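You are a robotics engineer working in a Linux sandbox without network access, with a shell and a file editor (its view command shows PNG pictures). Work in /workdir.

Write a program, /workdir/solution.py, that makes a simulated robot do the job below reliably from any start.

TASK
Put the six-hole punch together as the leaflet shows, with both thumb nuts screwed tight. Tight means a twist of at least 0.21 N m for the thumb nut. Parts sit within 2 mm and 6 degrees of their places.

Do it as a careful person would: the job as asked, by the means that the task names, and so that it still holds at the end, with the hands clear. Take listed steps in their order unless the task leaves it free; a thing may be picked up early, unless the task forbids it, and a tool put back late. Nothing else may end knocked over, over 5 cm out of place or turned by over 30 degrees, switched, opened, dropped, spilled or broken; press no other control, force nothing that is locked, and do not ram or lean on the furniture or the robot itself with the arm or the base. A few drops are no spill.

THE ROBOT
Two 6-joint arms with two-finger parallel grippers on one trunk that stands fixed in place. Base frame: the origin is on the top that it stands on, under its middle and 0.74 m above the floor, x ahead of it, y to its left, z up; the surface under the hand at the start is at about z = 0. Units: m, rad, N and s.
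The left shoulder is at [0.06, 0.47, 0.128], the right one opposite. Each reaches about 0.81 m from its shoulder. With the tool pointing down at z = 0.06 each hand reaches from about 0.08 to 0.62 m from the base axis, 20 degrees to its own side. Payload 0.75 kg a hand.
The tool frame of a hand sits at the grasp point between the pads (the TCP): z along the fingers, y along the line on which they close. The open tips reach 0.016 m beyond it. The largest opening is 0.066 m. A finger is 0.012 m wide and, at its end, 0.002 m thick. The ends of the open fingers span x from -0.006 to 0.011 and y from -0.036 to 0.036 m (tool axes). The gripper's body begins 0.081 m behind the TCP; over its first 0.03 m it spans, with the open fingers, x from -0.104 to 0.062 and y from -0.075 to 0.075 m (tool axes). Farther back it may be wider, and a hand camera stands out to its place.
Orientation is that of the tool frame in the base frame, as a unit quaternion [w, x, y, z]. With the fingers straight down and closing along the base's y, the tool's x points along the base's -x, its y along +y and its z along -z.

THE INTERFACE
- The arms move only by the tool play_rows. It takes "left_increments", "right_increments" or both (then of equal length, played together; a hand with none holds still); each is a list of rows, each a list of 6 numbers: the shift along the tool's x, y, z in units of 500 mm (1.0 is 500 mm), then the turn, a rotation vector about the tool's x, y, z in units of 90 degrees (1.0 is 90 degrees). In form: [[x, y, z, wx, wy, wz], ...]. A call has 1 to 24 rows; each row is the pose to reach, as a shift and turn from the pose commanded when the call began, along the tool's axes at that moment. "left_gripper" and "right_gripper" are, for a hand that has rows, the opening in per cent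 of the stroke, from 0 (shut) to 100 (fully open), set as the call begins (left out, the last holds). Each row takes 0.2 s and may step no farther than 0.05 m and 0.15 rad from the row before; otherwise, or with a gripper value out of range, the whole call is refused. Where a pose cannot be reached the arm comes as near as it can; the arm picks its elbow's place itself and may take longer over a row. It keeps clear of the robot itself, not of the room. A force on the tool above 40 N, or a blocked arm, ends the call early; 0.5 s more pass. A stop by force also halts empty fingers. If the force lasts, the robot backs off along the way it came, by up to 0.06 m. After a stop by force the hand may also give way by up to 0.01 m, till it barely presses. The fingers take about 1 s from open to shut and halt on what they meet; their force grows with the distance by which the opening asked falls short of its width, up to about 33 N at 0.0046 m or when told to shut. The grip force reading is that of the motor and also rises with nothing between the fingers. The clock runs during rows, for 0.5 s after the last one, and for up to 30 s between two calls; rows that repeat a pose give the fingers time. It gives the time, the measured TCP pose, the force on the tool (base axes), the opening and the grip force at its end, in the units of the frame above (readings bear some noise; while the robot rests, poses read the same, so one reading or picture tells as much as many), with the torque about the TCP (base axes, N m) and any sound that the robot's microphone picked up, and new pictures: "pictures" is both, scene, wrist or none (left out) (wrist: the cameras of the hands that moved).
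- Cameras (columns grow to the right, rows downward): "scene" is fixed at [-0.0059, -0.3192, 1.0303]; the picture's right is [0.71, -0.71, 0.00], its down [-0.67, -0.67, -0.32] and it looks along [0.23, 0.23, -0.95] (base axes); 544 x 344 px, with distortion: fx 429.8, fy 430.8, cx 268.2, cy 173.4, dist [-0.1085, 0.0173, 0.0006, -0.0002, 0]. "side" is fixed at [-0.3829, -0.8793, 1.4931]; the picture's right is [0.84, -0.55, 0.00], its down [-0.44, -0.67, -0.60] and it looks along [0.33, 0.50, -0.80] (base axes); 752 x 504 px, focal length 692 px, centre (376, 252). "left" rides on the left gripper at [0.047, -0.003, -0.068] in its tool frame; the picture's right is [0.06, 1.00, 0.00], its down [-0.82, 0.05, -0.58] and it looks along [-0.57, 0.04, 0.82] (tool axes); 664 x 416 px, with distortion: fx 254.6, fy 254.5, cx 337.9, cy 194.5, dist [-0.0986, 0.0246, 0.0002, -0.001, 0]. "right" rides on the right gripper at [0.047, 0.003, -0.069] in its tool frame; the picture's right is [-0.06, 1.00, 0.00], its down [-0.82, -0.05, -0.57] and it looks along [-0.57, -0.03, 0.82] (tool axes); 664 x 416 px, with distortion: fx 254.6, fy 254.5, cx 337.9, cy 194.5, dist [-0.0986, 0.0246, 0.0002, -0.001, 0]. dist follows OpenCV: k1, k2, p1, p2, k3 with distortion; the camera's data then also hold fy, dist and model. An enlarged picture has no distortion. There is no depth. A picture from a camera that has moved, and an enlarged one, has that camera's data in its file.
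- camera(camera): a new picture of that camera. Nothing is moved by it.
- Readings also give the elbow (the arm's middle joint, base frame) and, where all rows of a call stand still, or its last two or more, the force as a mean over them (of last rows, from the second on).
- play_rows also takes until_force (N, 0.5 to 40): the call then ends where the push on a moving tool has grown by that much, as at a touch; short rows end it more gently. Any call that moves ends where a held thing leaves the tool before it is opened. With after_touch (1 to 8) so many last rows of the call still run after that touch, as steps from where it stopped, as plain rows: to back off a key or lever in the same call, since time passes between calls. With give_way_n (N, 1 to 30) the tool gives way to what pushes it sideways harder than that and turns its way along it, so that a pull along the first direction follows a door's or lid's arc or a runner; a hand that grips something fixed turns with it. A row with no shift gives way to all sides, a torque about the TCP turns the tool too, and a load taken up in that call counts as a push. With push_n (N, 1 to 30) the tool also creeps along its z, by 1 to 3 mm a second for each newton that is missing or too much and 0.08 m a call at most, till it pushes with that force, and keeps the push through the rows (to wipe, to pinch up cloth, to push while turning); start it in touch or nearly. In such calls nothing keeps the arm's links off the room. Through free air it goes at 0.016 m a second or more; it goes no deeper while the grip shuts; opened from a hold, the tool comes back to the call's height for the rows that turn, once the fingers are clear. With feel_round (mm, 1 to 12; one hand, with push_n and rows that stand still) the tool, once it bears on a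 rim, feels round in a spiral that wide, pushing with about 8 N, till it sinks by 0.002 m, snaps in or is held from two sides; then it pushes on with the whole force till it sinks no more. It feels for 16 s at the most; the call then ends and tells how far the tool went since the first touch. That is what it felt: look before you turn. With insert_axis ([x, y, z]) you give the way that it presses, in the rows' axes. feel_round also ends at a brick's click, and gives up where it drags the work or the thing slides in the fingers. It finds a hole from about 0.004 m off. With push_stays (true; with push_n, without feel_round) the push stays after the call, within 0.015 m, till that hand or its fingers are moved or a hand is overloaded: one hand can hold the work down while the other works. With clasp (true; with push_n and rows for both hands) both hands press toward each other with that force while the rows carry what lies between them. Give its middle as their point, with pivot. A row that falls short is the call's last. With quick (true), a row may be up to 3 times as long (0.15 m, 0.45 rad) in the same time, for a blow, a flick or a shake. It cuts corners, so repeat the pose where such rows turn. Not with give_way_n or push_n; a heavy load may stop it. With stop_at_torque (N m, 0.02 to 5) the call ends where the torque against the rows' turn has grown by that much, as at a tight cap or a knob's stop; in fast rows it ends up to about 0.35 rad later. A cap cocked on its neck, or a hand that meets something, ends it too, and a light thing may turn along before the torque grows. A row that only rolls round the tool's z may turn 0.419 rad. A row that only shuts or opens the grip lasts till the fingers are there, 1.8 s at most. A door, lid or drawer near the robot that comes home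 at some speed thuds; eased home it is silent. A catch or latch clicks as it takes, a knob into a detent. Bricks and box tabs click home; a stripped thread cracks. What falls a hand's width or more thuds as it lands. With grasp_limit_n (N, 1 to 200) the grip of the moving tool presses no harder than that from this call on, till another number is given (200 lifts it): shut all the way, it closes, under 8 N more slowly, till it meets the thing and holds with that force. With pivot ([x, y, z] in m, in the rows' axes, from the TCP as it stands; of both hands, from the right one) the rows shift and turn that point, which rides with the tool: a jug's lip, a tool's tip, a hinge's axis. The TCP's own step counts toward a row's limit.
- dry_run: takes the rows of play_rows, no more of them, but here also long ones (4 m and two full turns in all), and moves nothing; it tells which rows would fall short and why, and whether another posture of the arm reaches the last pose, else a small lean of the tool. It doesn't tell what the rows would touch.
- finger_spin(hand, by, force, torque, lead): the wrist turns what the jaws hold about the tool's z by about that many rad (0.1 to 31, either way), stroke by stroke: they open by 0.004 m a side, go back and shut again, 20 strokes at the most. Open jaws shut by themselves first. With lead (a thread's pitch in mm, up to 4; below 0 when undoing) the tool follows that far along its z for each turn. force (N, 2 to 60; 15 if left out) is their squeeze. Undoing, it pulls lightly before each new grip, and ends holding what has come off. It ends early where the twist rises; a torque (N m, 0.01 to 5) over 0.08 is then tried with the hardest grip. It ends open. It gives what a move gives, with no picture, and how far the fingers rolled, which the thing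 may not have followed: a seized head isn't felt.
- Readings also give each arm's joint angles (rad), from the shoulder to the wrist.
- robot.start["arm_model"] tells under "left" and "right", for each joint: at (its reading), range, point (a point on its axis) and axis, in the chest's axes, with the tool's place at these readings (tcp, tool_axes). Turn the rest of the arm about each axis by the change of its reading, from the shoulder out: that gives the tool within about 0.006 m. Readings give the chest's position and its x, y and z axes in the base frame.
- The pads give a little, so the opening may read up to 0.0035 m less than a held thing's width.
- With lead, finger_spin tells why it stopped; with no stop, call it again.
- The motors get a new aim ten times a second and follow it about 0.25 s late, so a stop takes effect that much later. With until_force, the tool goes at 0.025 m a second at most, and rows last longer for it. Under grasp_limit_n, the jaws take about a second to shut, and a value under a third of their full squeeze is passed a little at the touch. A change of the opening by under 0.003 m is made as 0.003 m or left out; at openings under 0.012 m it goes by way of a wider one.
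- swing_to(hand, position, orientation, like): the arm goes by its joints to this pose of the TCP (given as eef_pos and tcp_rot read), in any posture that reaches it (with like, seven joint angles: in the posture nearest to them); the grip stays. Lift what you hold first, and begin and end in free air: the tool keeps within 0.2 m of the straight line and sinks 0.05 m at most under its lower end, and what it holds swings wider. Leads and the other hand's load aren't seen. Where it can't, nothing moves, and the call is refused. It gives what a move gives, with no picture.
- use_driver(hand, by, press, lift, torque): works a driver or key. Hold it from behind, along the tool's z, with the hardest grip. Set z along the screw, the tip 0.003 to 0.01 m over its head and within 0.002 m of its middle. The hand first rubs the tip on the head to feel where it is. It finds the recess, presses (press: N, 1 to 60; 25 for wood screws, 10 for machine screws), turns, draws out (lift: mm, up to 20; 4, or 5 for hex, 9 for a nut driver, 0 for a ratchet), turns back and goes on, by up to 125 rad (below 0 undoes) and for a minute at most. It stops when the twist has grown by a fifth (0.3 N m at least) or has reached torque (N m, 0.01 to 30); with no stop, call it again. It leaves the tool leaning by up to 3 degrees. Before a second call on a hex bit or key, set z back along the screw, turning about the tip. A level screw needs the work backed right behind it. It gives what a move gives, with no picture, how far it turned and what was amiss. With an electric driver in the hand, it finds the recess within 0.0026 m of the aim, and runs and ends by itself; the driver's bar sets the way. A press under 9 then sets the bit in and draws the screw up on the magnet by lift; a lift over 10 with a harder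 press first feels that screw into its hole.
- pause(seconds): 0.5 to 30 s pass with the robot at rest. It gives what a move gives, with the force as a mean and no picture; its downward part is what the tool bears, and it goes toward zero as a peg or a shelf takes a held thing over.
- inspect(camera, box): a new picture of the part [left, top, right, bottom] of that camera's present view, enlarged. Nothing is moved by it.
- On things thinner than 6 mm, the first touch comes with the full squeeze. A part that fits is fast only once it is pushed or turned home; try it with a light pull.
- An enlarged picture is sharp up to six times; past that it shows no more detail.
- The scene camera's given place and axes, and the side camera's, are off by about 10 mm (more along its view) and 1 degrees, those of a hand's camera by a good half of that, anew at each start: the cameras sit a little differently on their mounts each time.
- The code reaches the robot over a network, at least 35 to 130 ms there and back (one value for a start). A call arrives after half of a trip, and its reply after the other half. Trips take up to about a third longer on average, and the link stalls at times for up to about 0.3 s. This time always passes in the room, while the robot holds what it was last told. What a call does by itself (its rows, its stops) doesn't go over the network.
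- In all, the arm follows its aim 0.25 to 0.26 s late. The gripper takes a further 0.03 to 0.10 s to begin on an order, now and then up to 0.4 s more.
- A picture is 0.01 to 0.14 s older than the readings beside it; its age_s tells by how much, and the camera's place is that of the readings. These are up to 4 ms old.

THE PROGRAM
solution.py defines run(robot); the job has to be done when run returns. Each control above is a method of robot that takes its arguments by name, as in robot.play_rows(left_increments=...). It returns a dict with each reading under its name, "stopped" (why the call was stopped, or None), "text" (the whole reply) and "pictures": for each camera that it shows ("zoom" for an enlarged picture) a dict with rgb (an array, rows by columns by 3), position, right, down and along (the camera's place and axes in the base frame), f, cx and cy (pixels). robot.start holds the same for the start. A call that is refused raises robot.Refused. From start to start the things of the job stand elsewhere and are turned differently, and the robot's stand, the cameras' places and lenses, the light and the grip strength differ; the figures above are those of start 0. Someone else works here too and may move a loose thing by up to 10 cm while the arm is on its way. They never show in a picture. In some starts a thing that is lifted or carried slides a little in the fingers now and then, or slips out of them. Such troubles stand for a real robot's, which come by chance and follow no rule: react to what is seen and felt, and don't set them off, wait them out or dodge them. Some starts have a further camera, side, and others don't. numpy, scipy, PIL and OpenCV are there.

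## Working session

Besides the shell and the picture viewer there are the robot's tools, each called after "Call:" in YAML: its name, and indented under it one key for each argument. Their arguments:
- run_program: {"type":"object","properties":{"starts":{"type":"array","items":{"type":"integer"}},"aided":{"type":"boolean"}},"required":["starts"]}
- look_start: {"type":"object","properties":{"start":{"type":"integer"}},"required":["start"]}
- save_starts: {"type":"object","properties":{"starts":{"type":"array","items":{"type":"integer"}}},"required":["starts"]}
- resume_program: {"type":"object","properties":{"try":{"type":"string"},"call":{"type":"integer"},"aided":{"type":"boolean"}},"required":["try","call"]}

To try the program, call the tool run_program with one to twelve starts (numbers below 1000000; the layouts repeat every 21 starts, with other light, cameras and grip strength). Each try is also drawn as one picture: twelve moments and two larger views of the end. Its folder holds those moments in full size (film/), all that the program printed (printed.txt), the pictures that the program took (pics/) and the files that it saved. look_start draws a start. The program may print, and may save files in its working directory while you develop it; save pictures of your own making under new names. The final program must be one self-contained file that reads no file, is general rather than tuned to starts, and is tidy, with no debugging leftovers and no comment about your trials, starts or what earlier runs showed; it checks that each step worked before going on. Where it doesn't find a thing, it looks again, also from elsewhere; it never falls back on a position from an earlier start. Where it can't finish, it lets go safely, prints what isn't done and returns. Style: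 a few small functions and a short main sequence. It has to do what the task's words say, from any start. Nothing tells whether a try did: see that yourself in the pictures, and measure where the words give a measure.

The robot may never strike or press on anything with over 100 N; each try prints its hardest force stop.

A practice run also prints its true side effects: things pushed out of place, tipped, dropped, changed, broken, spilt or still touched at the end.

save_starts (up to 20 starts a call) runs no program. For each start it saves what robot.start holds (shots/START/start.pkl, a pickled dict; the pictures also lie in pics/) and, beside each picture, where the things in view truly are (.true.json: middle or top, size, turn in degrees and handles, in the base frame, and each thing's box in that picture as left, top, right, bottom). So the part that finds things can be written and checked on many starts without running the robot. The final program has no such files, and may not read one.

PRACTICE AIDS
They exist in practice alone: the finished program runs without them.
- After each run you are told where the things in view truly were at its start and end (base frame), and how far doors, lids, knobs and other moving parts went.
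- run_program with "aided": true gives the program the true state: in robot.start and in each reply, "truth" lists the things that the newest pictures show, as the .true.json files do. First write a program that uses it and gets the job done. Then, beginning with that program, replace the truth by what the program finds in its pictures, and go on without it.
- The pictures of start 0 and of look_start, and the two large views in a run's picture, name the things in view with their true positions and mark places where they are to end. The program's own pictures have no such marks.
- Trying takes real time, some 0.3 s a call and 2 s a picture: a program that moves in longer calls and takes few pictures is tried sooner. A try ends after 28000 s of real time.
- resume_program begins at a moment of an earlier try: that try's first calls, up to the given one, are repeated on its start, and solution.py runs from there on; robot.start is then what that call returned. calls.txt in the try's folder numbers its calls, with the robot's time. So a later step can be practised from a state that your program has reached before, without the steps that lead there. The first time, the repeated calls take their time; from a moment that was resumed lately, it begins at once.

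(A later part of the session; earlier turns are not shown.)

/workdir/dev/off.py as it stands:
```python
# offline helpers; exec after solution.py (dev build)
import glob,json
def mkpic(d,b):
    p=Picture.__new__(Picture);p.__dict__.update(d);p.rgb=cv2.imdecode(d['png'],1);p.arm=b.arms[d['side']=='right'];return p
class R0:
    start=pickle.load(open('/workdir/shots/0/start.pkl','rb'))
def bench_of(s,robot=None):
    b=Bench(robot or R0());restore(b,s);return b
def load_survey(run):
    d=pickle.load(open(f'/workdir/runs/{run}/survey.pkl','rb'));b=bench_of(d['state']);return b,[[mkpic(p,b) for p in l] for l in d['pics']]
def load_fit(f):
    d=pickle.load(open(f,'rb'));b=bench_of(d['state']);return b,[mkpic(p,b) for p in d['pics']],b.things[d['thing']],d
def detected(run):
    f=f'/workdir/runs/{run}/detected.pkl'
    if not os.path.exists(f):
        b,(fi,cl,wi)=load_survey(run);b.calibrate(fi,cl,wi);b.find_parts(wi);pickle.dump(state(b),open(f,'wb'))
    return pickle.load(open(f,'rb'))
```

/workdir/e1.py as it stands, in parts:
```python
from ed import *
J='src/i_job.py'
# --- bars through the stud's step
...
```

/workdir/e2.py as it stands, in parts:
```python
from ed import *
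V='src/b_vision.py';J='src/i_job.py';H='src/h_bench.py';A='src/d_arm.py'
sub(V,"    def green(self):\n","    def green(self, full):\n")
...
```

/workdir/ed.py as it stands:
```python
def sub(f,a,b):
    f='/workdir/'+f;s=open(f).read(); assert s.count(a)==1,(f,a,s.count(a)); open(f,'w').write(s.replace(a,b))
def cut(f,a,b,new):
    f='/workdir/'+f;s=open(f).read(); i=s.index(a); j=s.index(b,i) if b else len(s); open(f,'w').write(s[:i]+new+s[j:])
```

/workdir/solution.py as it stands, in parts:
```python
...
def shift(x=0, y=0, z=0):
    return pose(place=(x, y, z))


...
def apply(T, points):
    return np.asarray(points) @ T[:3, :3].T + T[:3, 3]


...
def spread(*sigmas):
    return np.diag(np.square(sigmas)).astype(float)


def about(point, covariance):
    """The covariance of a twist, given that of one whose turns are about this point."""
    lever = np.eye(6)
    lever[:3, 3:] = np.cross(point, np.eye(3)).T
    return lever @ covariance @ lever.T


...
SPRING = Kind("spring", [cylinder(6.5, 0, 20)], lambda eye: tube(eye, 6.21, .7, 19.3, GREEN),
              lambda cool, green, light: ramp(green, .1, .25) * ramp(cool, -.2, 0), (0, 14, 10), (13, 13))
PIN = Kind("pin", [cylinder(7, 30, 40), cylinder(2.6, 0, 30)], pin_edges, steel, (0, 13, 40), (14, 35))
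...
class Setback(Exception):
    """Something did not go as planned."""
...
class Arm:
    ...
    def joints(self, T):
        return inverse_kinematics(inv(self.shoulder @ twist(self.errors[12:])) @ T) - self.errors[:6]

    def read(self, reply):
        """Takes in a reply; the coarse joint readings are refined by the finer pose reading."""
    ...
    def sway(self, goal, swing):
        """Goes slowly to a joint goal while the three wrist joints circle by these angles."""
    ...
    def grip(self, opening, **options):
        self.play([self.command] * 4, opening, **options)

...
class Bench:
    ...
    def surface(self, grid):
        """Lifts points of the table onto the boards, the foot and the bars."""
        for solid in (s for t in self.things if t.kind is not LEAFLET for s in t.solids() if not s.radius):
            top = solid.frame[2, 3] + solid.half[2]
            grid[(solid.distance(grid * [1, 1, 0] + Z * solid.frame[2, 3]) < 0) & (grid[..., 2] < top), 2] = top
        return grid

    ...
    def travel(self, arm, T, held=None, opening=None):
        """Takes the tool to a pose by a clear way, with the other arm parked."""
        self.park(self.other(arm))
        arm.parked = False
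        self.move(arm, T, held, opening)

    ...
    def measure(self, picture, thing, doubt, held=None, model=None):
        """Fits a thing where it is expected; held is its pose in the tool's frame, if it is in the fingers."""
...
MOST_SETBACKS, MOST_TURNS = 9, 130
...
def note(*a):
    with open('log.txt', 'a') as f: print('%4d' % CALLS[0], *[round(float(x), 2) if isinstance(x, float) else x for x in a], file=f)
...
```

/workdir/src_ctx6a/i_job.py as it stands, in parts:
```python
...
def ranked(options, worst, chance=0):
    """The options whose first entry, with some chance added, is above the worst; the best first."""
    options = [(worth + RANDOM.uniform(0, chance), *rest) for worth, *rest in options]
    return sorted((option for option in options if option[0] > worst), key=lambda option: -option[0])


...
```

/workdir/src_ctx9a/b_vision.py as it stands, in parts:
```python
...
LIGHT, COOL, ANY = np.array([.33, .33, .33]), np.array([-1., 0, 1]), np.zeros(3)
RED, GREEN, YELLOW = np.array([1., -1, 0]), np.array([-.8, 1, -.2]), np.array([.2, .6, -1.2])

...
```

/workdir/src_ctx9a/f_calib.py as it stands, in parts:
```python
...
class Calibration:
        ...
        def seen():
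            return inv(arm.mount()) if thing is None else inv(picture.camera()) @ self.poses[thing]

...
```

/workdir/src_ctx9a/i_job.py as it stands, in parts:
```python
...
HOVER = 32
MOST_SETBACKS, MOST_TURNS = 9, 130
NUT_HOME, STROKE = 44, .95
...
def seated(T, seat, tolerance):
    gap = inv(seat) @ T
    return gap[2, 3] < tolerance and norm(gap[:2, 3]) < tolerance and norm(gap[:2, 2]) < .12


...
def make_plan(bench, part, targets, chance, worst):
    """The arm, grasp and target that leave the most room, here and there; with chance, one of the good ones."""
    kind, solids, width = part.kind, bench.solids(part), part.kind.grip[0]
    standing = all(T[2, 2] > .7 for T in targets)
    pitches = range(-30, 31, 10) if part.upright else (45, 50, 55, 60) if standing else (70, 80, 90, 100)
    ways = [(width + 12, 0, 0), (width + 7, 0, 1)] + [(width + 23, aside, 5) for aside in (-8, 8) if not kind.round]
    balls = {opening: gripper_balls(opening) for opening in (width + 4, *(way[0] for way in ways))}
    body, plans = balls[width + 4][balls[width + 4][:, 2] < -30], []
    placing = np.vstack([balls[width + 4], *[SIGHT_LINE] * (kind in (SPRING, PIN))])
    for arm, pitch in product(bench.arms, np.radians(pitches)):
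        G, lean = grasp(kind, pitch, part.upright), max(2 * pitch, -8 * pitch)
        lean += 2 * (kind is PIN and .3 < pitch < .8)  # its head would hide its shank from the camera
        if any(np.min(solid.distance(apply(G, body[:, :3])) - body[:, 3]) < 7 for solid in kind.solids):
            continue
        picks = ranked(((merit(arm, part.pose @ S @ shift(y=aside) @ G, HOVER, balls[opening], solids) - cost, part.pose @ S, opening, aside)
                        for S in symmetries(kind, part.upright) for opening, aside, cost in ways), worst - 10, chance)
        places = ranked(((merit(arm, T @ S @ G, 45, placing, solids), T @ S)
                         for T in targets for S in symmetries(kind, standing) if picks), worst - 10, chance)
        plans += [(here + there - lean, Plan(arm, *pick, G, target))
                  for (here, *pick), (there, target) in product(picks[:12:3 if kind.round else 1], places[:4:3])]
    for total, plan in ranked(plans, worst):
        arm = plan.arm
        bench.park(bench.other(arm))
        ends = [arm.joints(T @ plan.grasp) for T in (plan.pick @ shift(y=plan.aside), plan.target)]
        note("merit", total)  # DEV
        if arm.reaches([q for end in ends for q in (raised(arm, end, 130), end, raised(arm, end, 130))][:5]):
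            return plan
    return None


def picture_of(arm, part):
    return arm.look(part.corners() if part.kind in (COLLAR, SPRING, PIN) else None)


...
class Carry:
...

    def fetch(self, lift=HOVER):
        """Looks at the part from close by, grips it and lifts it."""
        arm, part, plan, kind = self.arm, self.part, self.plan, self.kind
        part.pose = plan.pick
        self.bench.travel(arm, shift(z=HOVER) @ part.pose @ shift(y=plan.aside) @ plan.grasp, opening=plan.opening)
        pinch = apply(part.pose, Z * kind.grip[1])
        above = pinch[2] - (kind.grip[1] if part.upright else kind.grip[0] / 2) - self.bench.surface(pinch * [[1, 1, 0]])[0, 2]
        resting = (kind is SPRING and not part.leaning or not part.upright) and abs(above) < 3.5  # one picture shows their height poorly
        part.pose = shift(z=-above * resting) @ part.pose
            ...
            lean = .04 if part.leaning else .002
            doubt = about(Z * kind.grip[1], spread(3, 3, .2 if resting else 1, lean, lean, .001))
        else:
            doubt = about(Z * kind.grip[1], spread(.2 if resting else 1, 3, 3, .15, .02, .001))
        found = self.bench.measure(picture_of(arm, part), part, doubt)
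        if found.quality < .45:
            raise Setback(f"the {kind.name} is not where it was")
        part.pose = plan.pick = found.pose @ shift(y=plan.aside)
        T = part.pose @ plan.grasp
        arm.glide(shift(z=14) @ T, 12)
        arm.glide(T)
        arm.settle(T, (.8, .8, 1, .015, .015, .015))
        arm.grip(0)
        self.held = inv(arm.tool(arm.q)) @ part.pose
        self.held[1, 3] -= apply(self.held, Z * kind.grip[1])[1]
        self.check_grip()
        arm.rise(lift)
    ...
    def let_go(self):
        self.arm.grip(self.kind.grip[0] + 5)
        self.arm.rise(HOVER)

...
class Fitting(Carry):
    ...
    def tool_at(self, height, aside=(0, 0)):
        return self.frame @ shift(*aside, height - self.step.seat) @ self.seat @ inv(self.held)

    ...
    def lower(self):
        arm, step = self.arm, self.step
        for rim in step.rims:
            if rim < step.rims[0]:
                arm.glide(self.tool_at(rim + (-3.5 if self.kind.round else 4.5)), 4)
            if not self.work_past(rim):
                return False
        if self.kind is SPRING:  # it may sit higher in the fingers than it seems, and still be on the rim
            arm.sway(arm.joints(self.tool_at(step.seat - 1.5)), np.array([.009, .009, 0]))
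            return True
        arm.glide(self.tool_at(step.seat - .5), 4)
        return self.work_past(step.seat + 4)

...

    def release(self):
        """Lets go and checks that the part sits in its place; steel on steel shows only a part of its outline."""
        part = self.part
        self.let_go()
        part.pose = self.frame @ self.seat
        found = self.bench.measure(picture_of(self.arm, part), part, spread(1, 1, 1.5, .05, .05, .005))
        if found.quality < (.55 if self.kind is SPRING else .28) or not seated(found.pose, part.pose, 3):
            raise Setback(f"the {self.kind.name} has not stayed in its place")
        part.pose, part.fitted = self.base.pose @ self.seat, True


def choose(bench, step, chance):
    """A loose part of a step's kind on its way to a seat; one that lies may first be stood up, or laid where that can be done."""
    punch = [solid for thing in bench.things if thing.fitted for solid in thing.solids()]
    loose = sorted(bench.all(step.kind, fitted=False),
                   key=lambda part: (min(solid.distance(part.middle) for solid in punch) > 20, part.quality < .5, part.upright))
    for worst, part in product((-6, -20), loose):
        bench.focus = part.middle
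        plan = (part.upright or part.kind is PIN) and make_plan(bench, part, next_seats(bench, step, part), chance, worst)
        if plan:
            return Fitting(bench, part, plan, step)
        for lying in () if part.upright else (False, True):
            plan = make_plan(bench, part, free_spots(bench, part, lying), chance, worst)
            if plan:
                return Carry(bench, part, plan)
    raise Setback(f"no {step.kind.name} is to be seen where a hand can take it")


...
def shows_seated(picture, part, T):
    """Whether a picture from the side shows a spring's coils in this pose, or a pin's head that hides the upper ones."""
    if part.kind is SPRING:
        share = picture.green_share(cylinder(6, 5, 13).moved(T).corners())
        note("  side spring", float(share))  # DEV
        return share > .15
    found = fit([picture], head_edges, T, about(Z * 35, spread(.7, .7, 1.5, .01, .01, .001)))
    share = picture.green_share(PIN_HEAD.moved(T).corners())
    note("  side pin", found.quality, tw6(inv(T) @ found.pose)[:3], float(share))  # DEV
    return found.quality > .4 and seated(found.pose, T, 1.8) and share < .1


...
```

```bash
cd /workdir; cat src/e_scene.py src/f_calib.py src/g_plan.py; cat build.py; cat ed.py
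```

```text
# ---------------------------------------------------------------- finding things on the table

TABLE = np.array([[-110, -540], [610, 560]])


def table_grid(step, region=TABLE):
    return np.stack(np.meshgrid(*(np.arange(a, b, step) for a, b in region.T), [0.], indexing="ij"), -1)[:, :, 0]


def wood_colour(pictures):
    pixels = np.vstack([p.logarithmic()[::8, ::8][p.mask(p.fingers())[::8, ::8] > 0] for p in pictures])
    chroma = pixels @ np.array([COOL, [-.5, 1, -.5]]).T
    return np.median(chroma[chroma[:, 0] < np.percentile(chroma[:, 0], 70)], axis=0)


def colours(picture, free):
    """Coolness, greenness and lightness of each pixel, against the wood of the table."""
    image = cv2.GaussianBlur(picture.logarithmic(), (0, 0), 1) @ np.float32([COOL, [-.5, 1, -.5], LIGHT]).T
    return image - np.float32([*picture.arm.wood, np.median(image[::4, ::4, 2][free[::4, ::4] > 0])])


def top_view(pictures, likeness, grid):
    """The mean likeness of the grid's points in the pictures that show them, and how well they are shown."""
    total, shown = np.zeros((2, *grid.shape[:2]), np.float32)
    for picture in pictures:
        points, free = apply(inv(picture.camera()), grid).astype(np.float32), picture.mask(picture.fingers())
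        uv = picture.pixels(points)
        weight = sample(free, uv) * (points[..., 2] > 20) * picture.focal[0] / norm(points, axis=-1)
        total += weight * sample(likeness(*np.moveaxis(colours(picture, free), -1, 0)), uv)
        shown += weight
    return total / (shown + 1e-6), ramp(shown, 0, .5)


def candidates(pictures, kind, grid, count, lying=False):
    """Poses on the grid at which a spot of the kind's colour and shape stands out most from its surroundings."""
    (length, width, height), step = kind.spot, grid[1, 0, 0] - grid[0, 0, 0]
    image, shown = top_view(pictures, kind.likeness, grid + Z * (10 if lying else height))
    reach = step * int((max(length, width) / 2 + 25) / step)
    offsets = table_grid(step, np.array([[-reach, -reach], [reach + 1, reach + 1]]))
    found = []
    for yaw in [0] if kind.round else np.arange(-np.pi / 2, np.pi / 2, 10 / length):
        outside = (norm(offsets, axis=-1) - width / 2 if kind.round else
                   np.max(abs(apply(turn(Z, -yaw), offsets))[..., :2] - [length / 2, width / 2], -1))
        means = []
        for zone in ((outside < 0) & (outside > -20), (outside > 2) & (outside < min(12, width / 2))):
            total, seen = (cv2.filter2D(m, -1, np.float32(zone / zone.sum()), borderType=cv2.BORDER_CONSTANT)
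                           for m in (image * shown, shown))
            means.append(total / (seen + .15))
        score = means[0] - means[1]
        peaks = (score == cv2.dilate(score, np.ones((9, 9)))) & (score > max(.08, score.max() / 8))
        found += [(value, yaw, place) for value, place in zip(score[peaks], grid[peaks])]
    chosen = []
    for _, yaw, place in sorted(found, key=lambda f: -f[0]):
        if len(chosen) < count and all(norm(T[:3, 3] - place) > max(12, width * .8) for T in chosen):
            chosen.append(shift(*place) @ turn(Z, yaw))
    return chosen


def best_views(pictures, kind, T, count=3):
    def worth(picture):
        edges = Edges(picture, kind.edges, T, picture.mask(picture.fingers()))
        return len(edges.uv) ** 2 / (len(edges.uv) + edges.hidden) * picture.focal[0] / norm(picture.camera()[:3, 3] - T[:3, 3])
    scored = sorted(((worth(picture), picture) for picture in pictures), key=lambda s: -s[0])
    return [picture for value, picture in scored[:count] if value > 0]


def fit_kind(pictures, kind, guess, covariance, **options):
    if kind is SPRING:
        pictures = [picture.coils_filled() for picture in pictures]
    return fit(pictures, kind.edges, guess, covariance, **options)


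def identify(pictures, kind, T):
    """The best fit of a thing of this kind that stands near T."""
    if kind in (PEG_BOARD, PIN_BLOCK, LEAFLET):
        quarters = (1, 3) if kind is LEAFLET else range(4)
        T = max((T @ turn(Z, k * np.pi / 2) for k in quarters), key=lambda option: option[0, 0])
        return fit_kind(best_views(pictures, kind, T), kind, T, spread(6, 6, 1, .002, .002, .05))
    if kind.round:
        return identify_standing(best_views(pictures, kind, T), kind, T)
    T, doubt = (T, spread(5, 4, 1, .005, .005, .02)) if kind is FOOT else (T @ shift(z=8), spread(5, 4, 5, .01, .04, .02))
    return fit_kind(best_views(pictures, kind, T, 4), kind, T, doubt)


def identify_standing(views, kind, T):
    """The fit of a round part that stands straight, or of a squat one that leans on an edge if that is clearly better."""
    straight = fit_kind(views, kind, T, spread(2, 2, 1.5, .01, .01, .001), tries=2)
    if kind in (SPRING, PIN) or not .15 < straight.quality < .7:
        return straight
    middle = Z * kind.spot[2] / 2
    poses = [T @ shift(*middle + Z) @ turn(axis, .25) @ shift(*-middle) for axis in (X, Y, -X, -Y)]
    fits = [fit_kind(views, kind, L, about(middle, spread(2, 2, 2, .16, .16, .001)), tries=1) for L in poses]
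    leaning = max(fits, key=lambda f: f.quality * (f.pose[2, 2] > .72))
    return leaning if leaning.quality > max(straight.quality + .12, .5) else straight


def identify_placed(pictures, kind, T, hidden_by):
    """The best fit of a part that was let go on the punch near T, where it may lean; of a pin, only the head shows."""
    views = best_views(pictures, kind, T)
    doubt = spread(1.5, 1.5, 1.5, .12, .12, .001) if kind.round else spread(2, 2, 5, .02, .06, .01)
    if kind is not PIN:
        return fit_kind(views, kind, T, doubt, hidden_by=hidden_by)
    found = fit(views, head_edges, T, doubt, hidden_by)
    bare_spring = sum(view.green_share(PIN_HEAD.moved(found.pose).corners()) > .25 for view in views) > 1
    return replace(found, quality=0) if bare_spring else found


def laid_down(kind, T):
    """The pose of a spring that lies at T along its x, or of a pin whose head lies there."""
    slope, middle = (.15, 33) if kind is PIN else (0, 10)
    return T @ shift(z=kind.grip[0] / 2) @ turn(Y, np.pi / 2 - slope) @ shift(z=-middle)


def identify_lying(pictures, kind, T):
    """The best fit of a spring that lies at T, or of a pin whose head lies there."""
    middle, sweep = (33, 2 * np.pi) if kind is PIN else (10, np.pi)
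    poses = [laid_down(kind, T @ turn(Z, yaw)) for yaw in np.arange(0, sweep, np.pi / 6)]
    views, doubt = best_views(pictures, kind, poses[0]), about(Z * middle, spread(1, 2.5, 2.5, .2, .02, .001))
    return max((fit_kind(views, kind, L, doubt, tries=1) for L in poses), key=lambda f: f.quality)


# ---------------------------------------------------------------- self-calibration

class Calibration:
    """Finds the arms' errors, and the poses of things at rest, from sightings in many pictures."""

    def __init__(self, arms, poses):
        self.arms, self.poses, self.sightings = arms, poses, []
        self.adjust()

    def predict(self, picture, thing):
        """A thing's pose before the camera (thing None: the fingers), and its derivative by the unknowns."""
        arm = picture.arm

        def seen():
            return inv(arm.mount()) if thing is None else inv(picture.camera()) @ self.poses[thing]

        now, errors, derivative = seen(), arm.errors, np.zeros((6, 36 + 6 * len(self.poses)))
        for k, step in enumerate(np.eye(18) * 1e-4):
            arm.errors = errors + step
            derivative[:, 18 * self.arms.index(arm) + k] = untwist(inv(now) @ seen()) / 1e-4
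        arm.errors = errors
        if thing is not None:
            derivative[:, 36 + 6 * thing:42 + 6 * thing] = np.eye(6)
        return now, derivative

    def sight(self, picture, model, thing=None):
        """Looks for a thing in a picture, as far round as the unknowns allow; tells whether it was seen."""
        now, derivative = self.predict(picture, thing)
        covariance = 2 * derivative @ self.covariance @ derivative.T + spread(1.5, 1.5, 1.5, .008, .008, .008)
        found = fit([picture], model, picture.camera() @ now, covariance, *([] if thing is not None else [lambda p: []]))
        if found.quality > .6:
            weight = found.information @ inv(3 * np.eye(6) + spread(.2, .2, .2, 7e-4, 7e-4, 7e-4) @ found.information)
            self.sightings.append((picture, thing, inv(picture.camera()) @ found.pose, weight))
        return found.quality > .6

    def adjust(self):
        """Robust least squares. The first thing lies flat on the table and so fixes the heights."""
        sigmas = np.r_[ERROR_SIGMAS, ERROR_SIGMAS, 15, 15, .2, 1e-3, 1e-3, .05, np.tile([5, 5, 5, .03, .03, .03], len(self.poses) - 1)]
        for _ in range(3):
            wanted = np.zeros(len(sigmas))
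            wanted[:36] = -np.concatenate([arm.errors for arm in self.arms])
            wanted[38:41] = -self.poses[0][2, 3], *np.cross(Z, self.poses[0][2, :3])[:2]
            matrix, pull = np.diag(sigmas ** -2), wanted / sigmas ** 2
            for picture, thing, seen, weight in self.sightings:
                now, derivative = self.predict(picture, thing)
                gap = untwist(inv(now) @ seen)
                weighted = derivative.T @ weight / np.sqrt(1 + gap @ weight @ gap / 10)
                matrix, pull = matrix + weighted @ derivative, pull + weighted @ gap
            self.covariance = inv(matrix)
            step = self.covariance @ pull
            for arm, change in zip(self.arms, step[:36].reshape(2, 18)):
                arm.errors = arm.errors + change
            self.poses = [T @ twist(change) for T, change in zip(self.poses, step[36:].reshape(-1, 6))]


# ---------------------------------------------------------------- planning

def clearance(T, balls, solids):
    """The least distance between balls that ride with a tool at T and the solids."""
    points = apply(T, balls[:, :3])
    low, high = points.min(0) - 60, points.max(0) + 60
    near = (s for s in solids if np.all(s.bounds[0] < high) and np.all(s.bounds[1] > low))
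    return min([np.min(points[:, 2] - balls[:, 3]) + 5, *(np.min(s.distance(points) - balls[:, 3]) for s in near)])


def grasp(kind, pitch, upright=True):
    """The tool's pose in the frame of a part that it holds, with the fingertips' corners clear of the ground
    that the part stands or lies on; a nut has to sit on the wrist's axis."""
    (width, height), cosine, sine = kind.grip, abs(np.cos(pitch)), abs(np.sin(pitch))
    pinch = Z * max(height, .5 + 5 * cosine + 6 * sine) if upright else (1 + 6 * cosine + 5 * sine - width / 2, 0, height)
    return downward(pinch, 0, pitch) @ shift(*-PINCH * [kind is not NUT, 1, 1])


def symmetries(kind, upright=True):
    """Turns of a part's frame that leave the part as it is."""
    turns = [turn(Z, yaw) for yaw in np.linspace(0, 2 * np.pi, 24 if kind.round and upright else 2, endpoint=False)]
    if upright or kind is PIN:
        return turns
    return turns + [S @ shift(z=2 * kind.solids[0].half[2]) @ turn(X, np.pi) for S in turns]


def merit(arm, T, rise, balls, solids):
    """How well the arm can come down on a tool pose from so far above it."""
    low, high = arm.joints(T), arm.joints(shift(z=rise) @ T)
    if not (allowed(low) and allowed(high)) or T[2, 2] > -.4:
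        return -np.inf
    gap = clearance(T, balls, solids)
    strain = 4 * max(0, .8 - high[2]) + 3 * max(0, .5 - low[4]) + 2 * max(0, abs(low[5]) - 2.3) + .15 * abs(low[5]) + .5 * abs(low[3])
    return min(gap, 5) + 3 * min(gap, 0) - strain - norm(T[:2, 3] - arm.shoulder[:2, 3]) / 150


def ranked(options, worst, chance=0):
    """The options whose first entry, with some chance added, is above the worst; the best first."""
    options = [(worth + RANDOM.uniform(0, chance), *rest) for worth, *rest in options]
    return sorted((option for option in options if option[0] > worst), key=lambda option: -option[0])


def raised(arm, q, rise):
    """The same posture with the wrist swung up round the shoulder, which is always in reach."""
    T, wrist = arm.tool(q), chain(q)[3][:3, 3]
    inward = np.sqrt(max(wrist @ wrist - (wrist[2] + rise) ** 2, 0)) - norm(wrist[:2])
    return arm.joints(shift(*unit(wrist[:2]) * inward * (q[2] < 1), rise) @ T)


def routes(arm, goal):
    """Ways to a joint goal as lists of waypoints, the low and short ones first; at a detour the hand has turned by some share."""
    for height, (detour, share) in product((0, 90, 125, 170, 230), ((None, 0), (300, .5), (400, .5), (280, 0), (280, 1))):
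        ends = [raised(arm, q, max(0, height - arm.tool(q)[2, 3])) for q in (arm.q, goal)]
        if detour:
            middle = arm.tool(ends[0] + share * (ends[1] - ends[0]))
            middle[:3, 3] = detour - 50, arm.sign * (550 - detour), max(height, middle[2, 3])
            ends.insert(1, arm.joints(middle))
        if all(allowed(q) for q in ends[:-1] if q is not ends[0]) and np.isfinite(ends).all():
            yield ends + [goal]


def route(arm, goal, balls, solids):
    """The first way that keeps well clear, or else the clearest."""
    ends = [arm.tool(q) for q in (arm.q, goal)]
    tight = [clearance(T, balls, solids) for T in ends]
    best, most = None, -np.inf
    for waypoints in routes(arm, goal):
        spare = np.inf
        for T in (arm.tool(q) for a, b in zip([arm.q, *waypoints], waypoints) for q in between(a, b, 15)):
            needed = min(22, *(gap - 2 + .3 * norm((T - end)[:2] @ [[90, 0], [0, 0], [0, 0], [0, 1]]) for gap, end in zip(tight, ends)))
            spare = min(spare, clearance(T, balls, solids) - needed)
            if spare < most:
                break
        if spare > most:
            best, most = waypoints, spare
        if most > 0:
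            break
    if most < -18:
        raise Setback(f"the {arm.side} arm has no clear way")
    return best


import sys,glob,re
src=''.join(open(f).read() for f in sorted(glob.glob('/workdir/src/*.py')))
if sys.argv[1:]==['final']:
    src=''.join(l for l in src.splitlines(True) if not l.rstrip().endswith('# DEV'))
else:
    o=dict(RESUME='None',STOP='None');o.update(a.split('=',1) for a in sys.argv[1:])
    src+=open('/workdir/dev/wrap.py').read()+''.join(f'{k} = {v}\n' for k,v in o.items())
compile(src,'solution.py','exec');open('/workdir/solution.py','w').write(src)
def sub(f,a,b):
    f='/workdir/'+f;s=open(f).read(); assert s.count(a)==1,(f,a,s.count(a)); open(f,'w').write(s.replace(a,b))
def cut(f,a,b,new):
    f='/workdir/'+f;s=open(f).read(); i=s.index(a); j=s.index(b,i) if b else len(s); open(f,'w').write(s[:i]+new+s[j:])
```

```bash
cd /workdir; export OMP_NUM_THREADS=1; cat > /tmp/e.py <<'EOF'
from ed import *
f='src/i_job.py'
sub(f,'''        if self.kind is SPRING:  # it may sit higher in the fingers than it seems, and still be on the rim
            arm.sway(arm.joints(self.tool_at(step.seat - 1.5)), np.array([.009, .009, 0]))
            return True
''','''        if self.kind is SPRING:  # it drops the rest of the way
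            return True
''')
cut(f,'    def fetch(self, lift=HOVER):','        T = part.pose @ plan.grasp','''    def locate(self):
        """The pose of the part under the hand. A spring that lies with one end in a pocket matches its drawing only roughly."""
        part, kind = self.part, self.kind
        pinch = apply(part.pose, Z * kind.grip[1])
        above = pinch[2] - (kind.grip[1] if part.upright else kind.grip[0] / 2) - self.bench.surface(pinch * [[1, 1, 0]])[0, 2]
        resting = (kind is SPRING and not part.leaning or not part.upright) and abs(above) < 3.5  # one picture shows their height poorly
        part.pose = shift(z=-above * resting) @ part.pose
        if not kind.round:
            doubt = spread(3, 3, 1.5, .002, .01, .01)
        elif part.upright:
            lean = .04 if part.leaning else .002
            doubt = about(Z * kind.grip[1], spread(3, 3, .2 if resting else 1, lean, lean, .001))
        else:
            doubt = about(Z * kind.grip[1], spread(.2 if resting else 1, 3, 3, .15, .02, .001))
        found = self.bench.measure(picture_of(self.arm, part), part, doubt)
        if found.quality < (.15 if kind is SPRING and not part.upright else .45):
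            raise Setback(f"the {kind.name} is not where it was")
        return found.pose if found.quality > .45 else part.pose

    def fetch(self, lift):
        """Looks at the part from close by, grips it and lifts it."""
        arm, part, plan, kind = self.arm, self.part, self.plan, self.kind
        part.pose = plan.pick
        self.bench.travel(arm, shift(z=HOVER) @ part.pose @ shift(y=plan.aside) @ plan.grasp, opening=plan.opening)
        part.pose = plan.pick = self.locate() @ shift(y=plan.aside)
''')
cut(f,'    def release(self):','def choose(','''    def release(self):
        """Lets go and checks that the part sits in its place; that of a pin shows only from the side, which comes next."""
        part = self.part
        self.let_go()
        part.pose = self.frame @ self.seat
        if self.kind is not PIN:
            found = self.bench.measure(picture_of(self.arm, part), part, spread(1, 1, 1.5, .05, .05, .005))
            if found.quality < (.55 if self.kind is SPRING else .28) or not seated(found.pose, part.pose, 3):
                raise Setback(f"the {self.kind.name} has not stayed in its place")
        part.pose, part.fitted = self.base.pose @ self.seat, True


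''')
sub(f,'seated(found.pose, T, 1.8) and share < .1','seated(found.pose, T, 1.8) and share < .2')
sub(f,'MOST_SETBACKS, MOST_TURNS = 9, 130','MOST_SETBACKS, MOST_TURNS = 20, 130')
f='src/f_calib.py'
sub(f,'''"""Looks for a thing in a picture, as far round as the unknowns allow; tells whether it was seen."""''','''"""Looks for a thing in a picture, as far round as the unknowns allow."""''')
sub(f,'''        return found.quality > .6

''','''
''')
EOF
PYTHONPATH=. python3 /tmp/e.py; python3 build.py final; python3 - <<'EOF'
import ast,re,collections
s=open('/workdir/solution.py').read()
t=ast.parse(s)
words=collections.Counter(re.findall(r'[A-Za-z_]\w*',s))
print('once:',[w for w,c in words.items() if c==1 and any(isinstance(n,(ast.FunctionDef,ast.ClassDef)) and n.name==w or isinstance(n,ast.Name) and n.id==w and isinstance(n.ctx,ast.Store) or isinstance(n,ast.arg) and n.arg==w or isinstance(n,ast.Attribute) and n.attr==w and isinstance(n.ctx,ast.Store) for n in ast.walk(t))])
for fn in ast.walk(t):
    if isinstance(fn,ast.FunctionDef):
        st={n.id for n in ast.walk(fn) if isinstance(n,ast.Name) and isinstance(n.ctx,ast.Store)}|{a.arg for a in fn.args.args}
        ld={n.id for n in ast.walk(fn) if isinstance(n,ast.Name) and isinstance(n.ctx,ast.Load)}
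        if st-ld-{'_','self'}: print(fn.name,st-ld-{'_'})
print(len(s.splitlines()),max(map(len,s.splitlines())), 'note(' in s)
EOF
grep -n "side pin" runs/01[89]_*/log.txt | awk '{print $NF}' | sort -n | tail -12 | tr '\n' ' '
```

```text
once: ['YELLOW', 'run']
grey {'light', 'green'}
steel {'light'}
red {'light', 'cool'}
pale_wood {'cool'}
make_plan {'total'}
1773 141 False
0.07 0.07 0.07 0.07 0.07 0.08 0.08 0.1 0.1 0.1 0.11 0.11 
```

```bash
cd /workdir; export OMP_NUM_THREADS=1; cat > /tmp/e.py <<'EOF'
from ed import *
sub('src/b_vision.py','RED, GREEN, YELLOW = np.array([1., -1, 0]), np.array([-.8, 1, -.2]), np.array([.2, .6, -1.2])','RED, GREEN = np.array([1., -1, 0]), np.array([-.8, 1, -.2])')
sub('src/i_job.py','    for total, plan in ranked(plans, worst):','    for _, plan in ranked(plans, worst):')
sub('src/i_job.py','''        note("merit", total)  # DEV
''','')
EOF
PYTHONPATH=. python3 /tmp/e.py; python3 build.py && (timeout 500 python3 dev/fake.py 009_start16 > /tmp/f16.txt 2>&1 & timeout 500 python3 dev/fake.py 009_start3 > /tmp/f3.txt 2>&1; wait); tail -5 /tmp/f16.txt /tmp/f3.txt
```

```text
tail: option used in invalid context -- 5
```

```bash
cd /workdir; for f in /tmp/f16.txt /tmp/f3.txt; do tail -n 5 $f | cut -c1-200; echo --; done; cat dev/fake.py | head -70
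```

```text
The punch is put together.
time 1259 calls 714 cpu 77

--
The punch is put together.
time 1314 calls 749 cpu 56

--
# offline smoke test with a kinematic fake robot: fake.py run [run...]
exec(open('/workdir/solution.py').read());exec(open('/workdir/dev/off.py').read())
D='/workdir/v/fake_'+os.path.basename(sys.argv[1]);os.makedirs(D,exist_ok=True);os.chdir(D)
class Fake(R0):
    class Refused(Exception): pass
    t=1.;rows=0
    def reply(s):
        r=dict(time=s.t,stopped=None,text='',pictures={})
        for a in s.b.arms:
            q=s.q[a.side];T=a.shoulder@chain(q)[-1]
            r.update({a.side+'_'+k:v for k,v in dict(eef_pos=T[:3,3]/1000,tcp_rot=np.roll(Rotation.from_matrix(T[:3,:3]).as_quat(),1),grip_width=s.w[a.side]/1000,gripper_force=0,wrist_force=[0,0,0],moment=[0,0,s.t*.1]).items()})
            r[a.side+'_joint angles']=np.insert(q*[-a.sign,1,1,-a.sign,1,-a.sign],2,0)
        return r
    def goto(s,side,c):
        assert np.isfinite(c).all(),'unreachable row'
        sag,fr=slack(c);fr=fr*[1,.85,1,1,1,1];s.q[side]=np.clip(s.q[side],c+sag-fr,c+sag+fr);s.c[side]=c
    def play_rows(s,**k):
        for a in s.b.arms:
            rows=k.get(a.side+'_increments')
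            if rows:
                assert len(rows)<=24;T0=chain(s.c[a.side])[-1];last=np.eye(4)
                for r in rows:
                    D=twist(np.array(r)*ROW_UNITS);d=untwist(inv(last)@D);last=D
                    assert norm(d[:3])<50 and norm(d[3:])<(.419 if norm(d[:5])<1e-6 else .15)
                    s.goto(a.side,inverse_kinematics(T0@D));s.t+=.2
                g=k.get(a.side+'_gripper')
                if g is not None:
                    p=apply(a.tool(s.q[a.side]),PINCH);near=[t for t in s.b.things if t.kind.grip and norm(apply(t.pose,Z*t.kind.grip[1])-p)<9.5]
                    s.w[a.side]=max(g*.66,near[0].kind.grip[0]-1 if near else 0)
        s.t+=.5
        if 'stop_at_torque' in k:
            for n in s.b.all(NUT,True):
                n.n=getattr(n,'n',0)+1;n.low=n.n>8
                if not n.checked and n.n>14: return s.reply()|dict(stopped='torque')
        return s.reply()
    def swing_to(s,hand,like,**k):
        a=s.b.arms[hand=='right'];s.goto(hand,np.delete(like,2)*[-a.sign,1,1,-a.sign,1,-a.sign]);s.t+=1;return s.reply()
    def pause(s,seconds): s.t+=seconds;return s.reply()
    def finger_spin(s,hand,by,lead=0,**k):
        a=s.b.arms[hand=='right'];T=a.tool(s.q[hand]);T[2,3]=max(64,T[2,3]-by/6.28*lead);s.q[hand]=a.joints(T);s.w[hand]=36;n=min(s.b.all(NUT),key=lambda n:norm(n.pose[:3,3]-T[:3,3]));n.low=1;return s.reply()|dict(stopped='torque')
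    def camera(s,camera): return dict(text='',pictures={camera:R0.start['pictures'][camera]})
    def inspect(s,camera,box): return dict(text='',pictures=dict(zoom=R0.start['pictures'][camera]))
    def dry_run(s,**k): return dict(text='every row is in reach')
S=[detected(r) if not r.endswith('.pkl') else pickle.load(open(r,'rb')) for r in sys.argv[1:]]
Bench.measure=lambda b,p,t,*a,**k:Fit(t.pose@shift(z=44-t.pose[2,3]) if getattr(t,'low',0) else t.pose,np.eye(6),.9)
checkpoint=lambda b:0;shows_seated=lambda *a:True;Picture.green_share=lambda *a:1
for s in S:
    r=Fake();b=r.b=bench_of(s,Spy(r));r.q={a.side:a.q for a in b.arms};r.c={a.side:a.command for a in b.arms};r.w={a.side:a.opening for a in b.arms}
    Bench.start=lambda b:0;Bench.__new__=lambda c,*a:b;init=Bench.__init__;Bench.__init__=lambda *a:None
    open('log.txt','w');t=time.time();CALLS[0]=0;run(r);Bench.__init__=init;Bench.__new__=lambda c,*a:object.__new__(c)
    L=open('log.txt').read().split('\n');print('time',round(r.t),'calls',CALLS[0],'cpu',round(time.time()-t))
    if os.environ.get('V'): print('\n'.join(l for l in L if 'PLAN' in l or 'merit' in l or 'SETB' in l))
    else: print(' '.join(l.split()[-1] for l in L if 'merit' in l))
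```

```bash
cd /workdir; python3 build.py final; grep -nE "DEV|pickle|open\(|note\(" solution.py; cp solution.py /workdir/final_020.py
wc -l solution.py
```

```text
1773 solution.py
```

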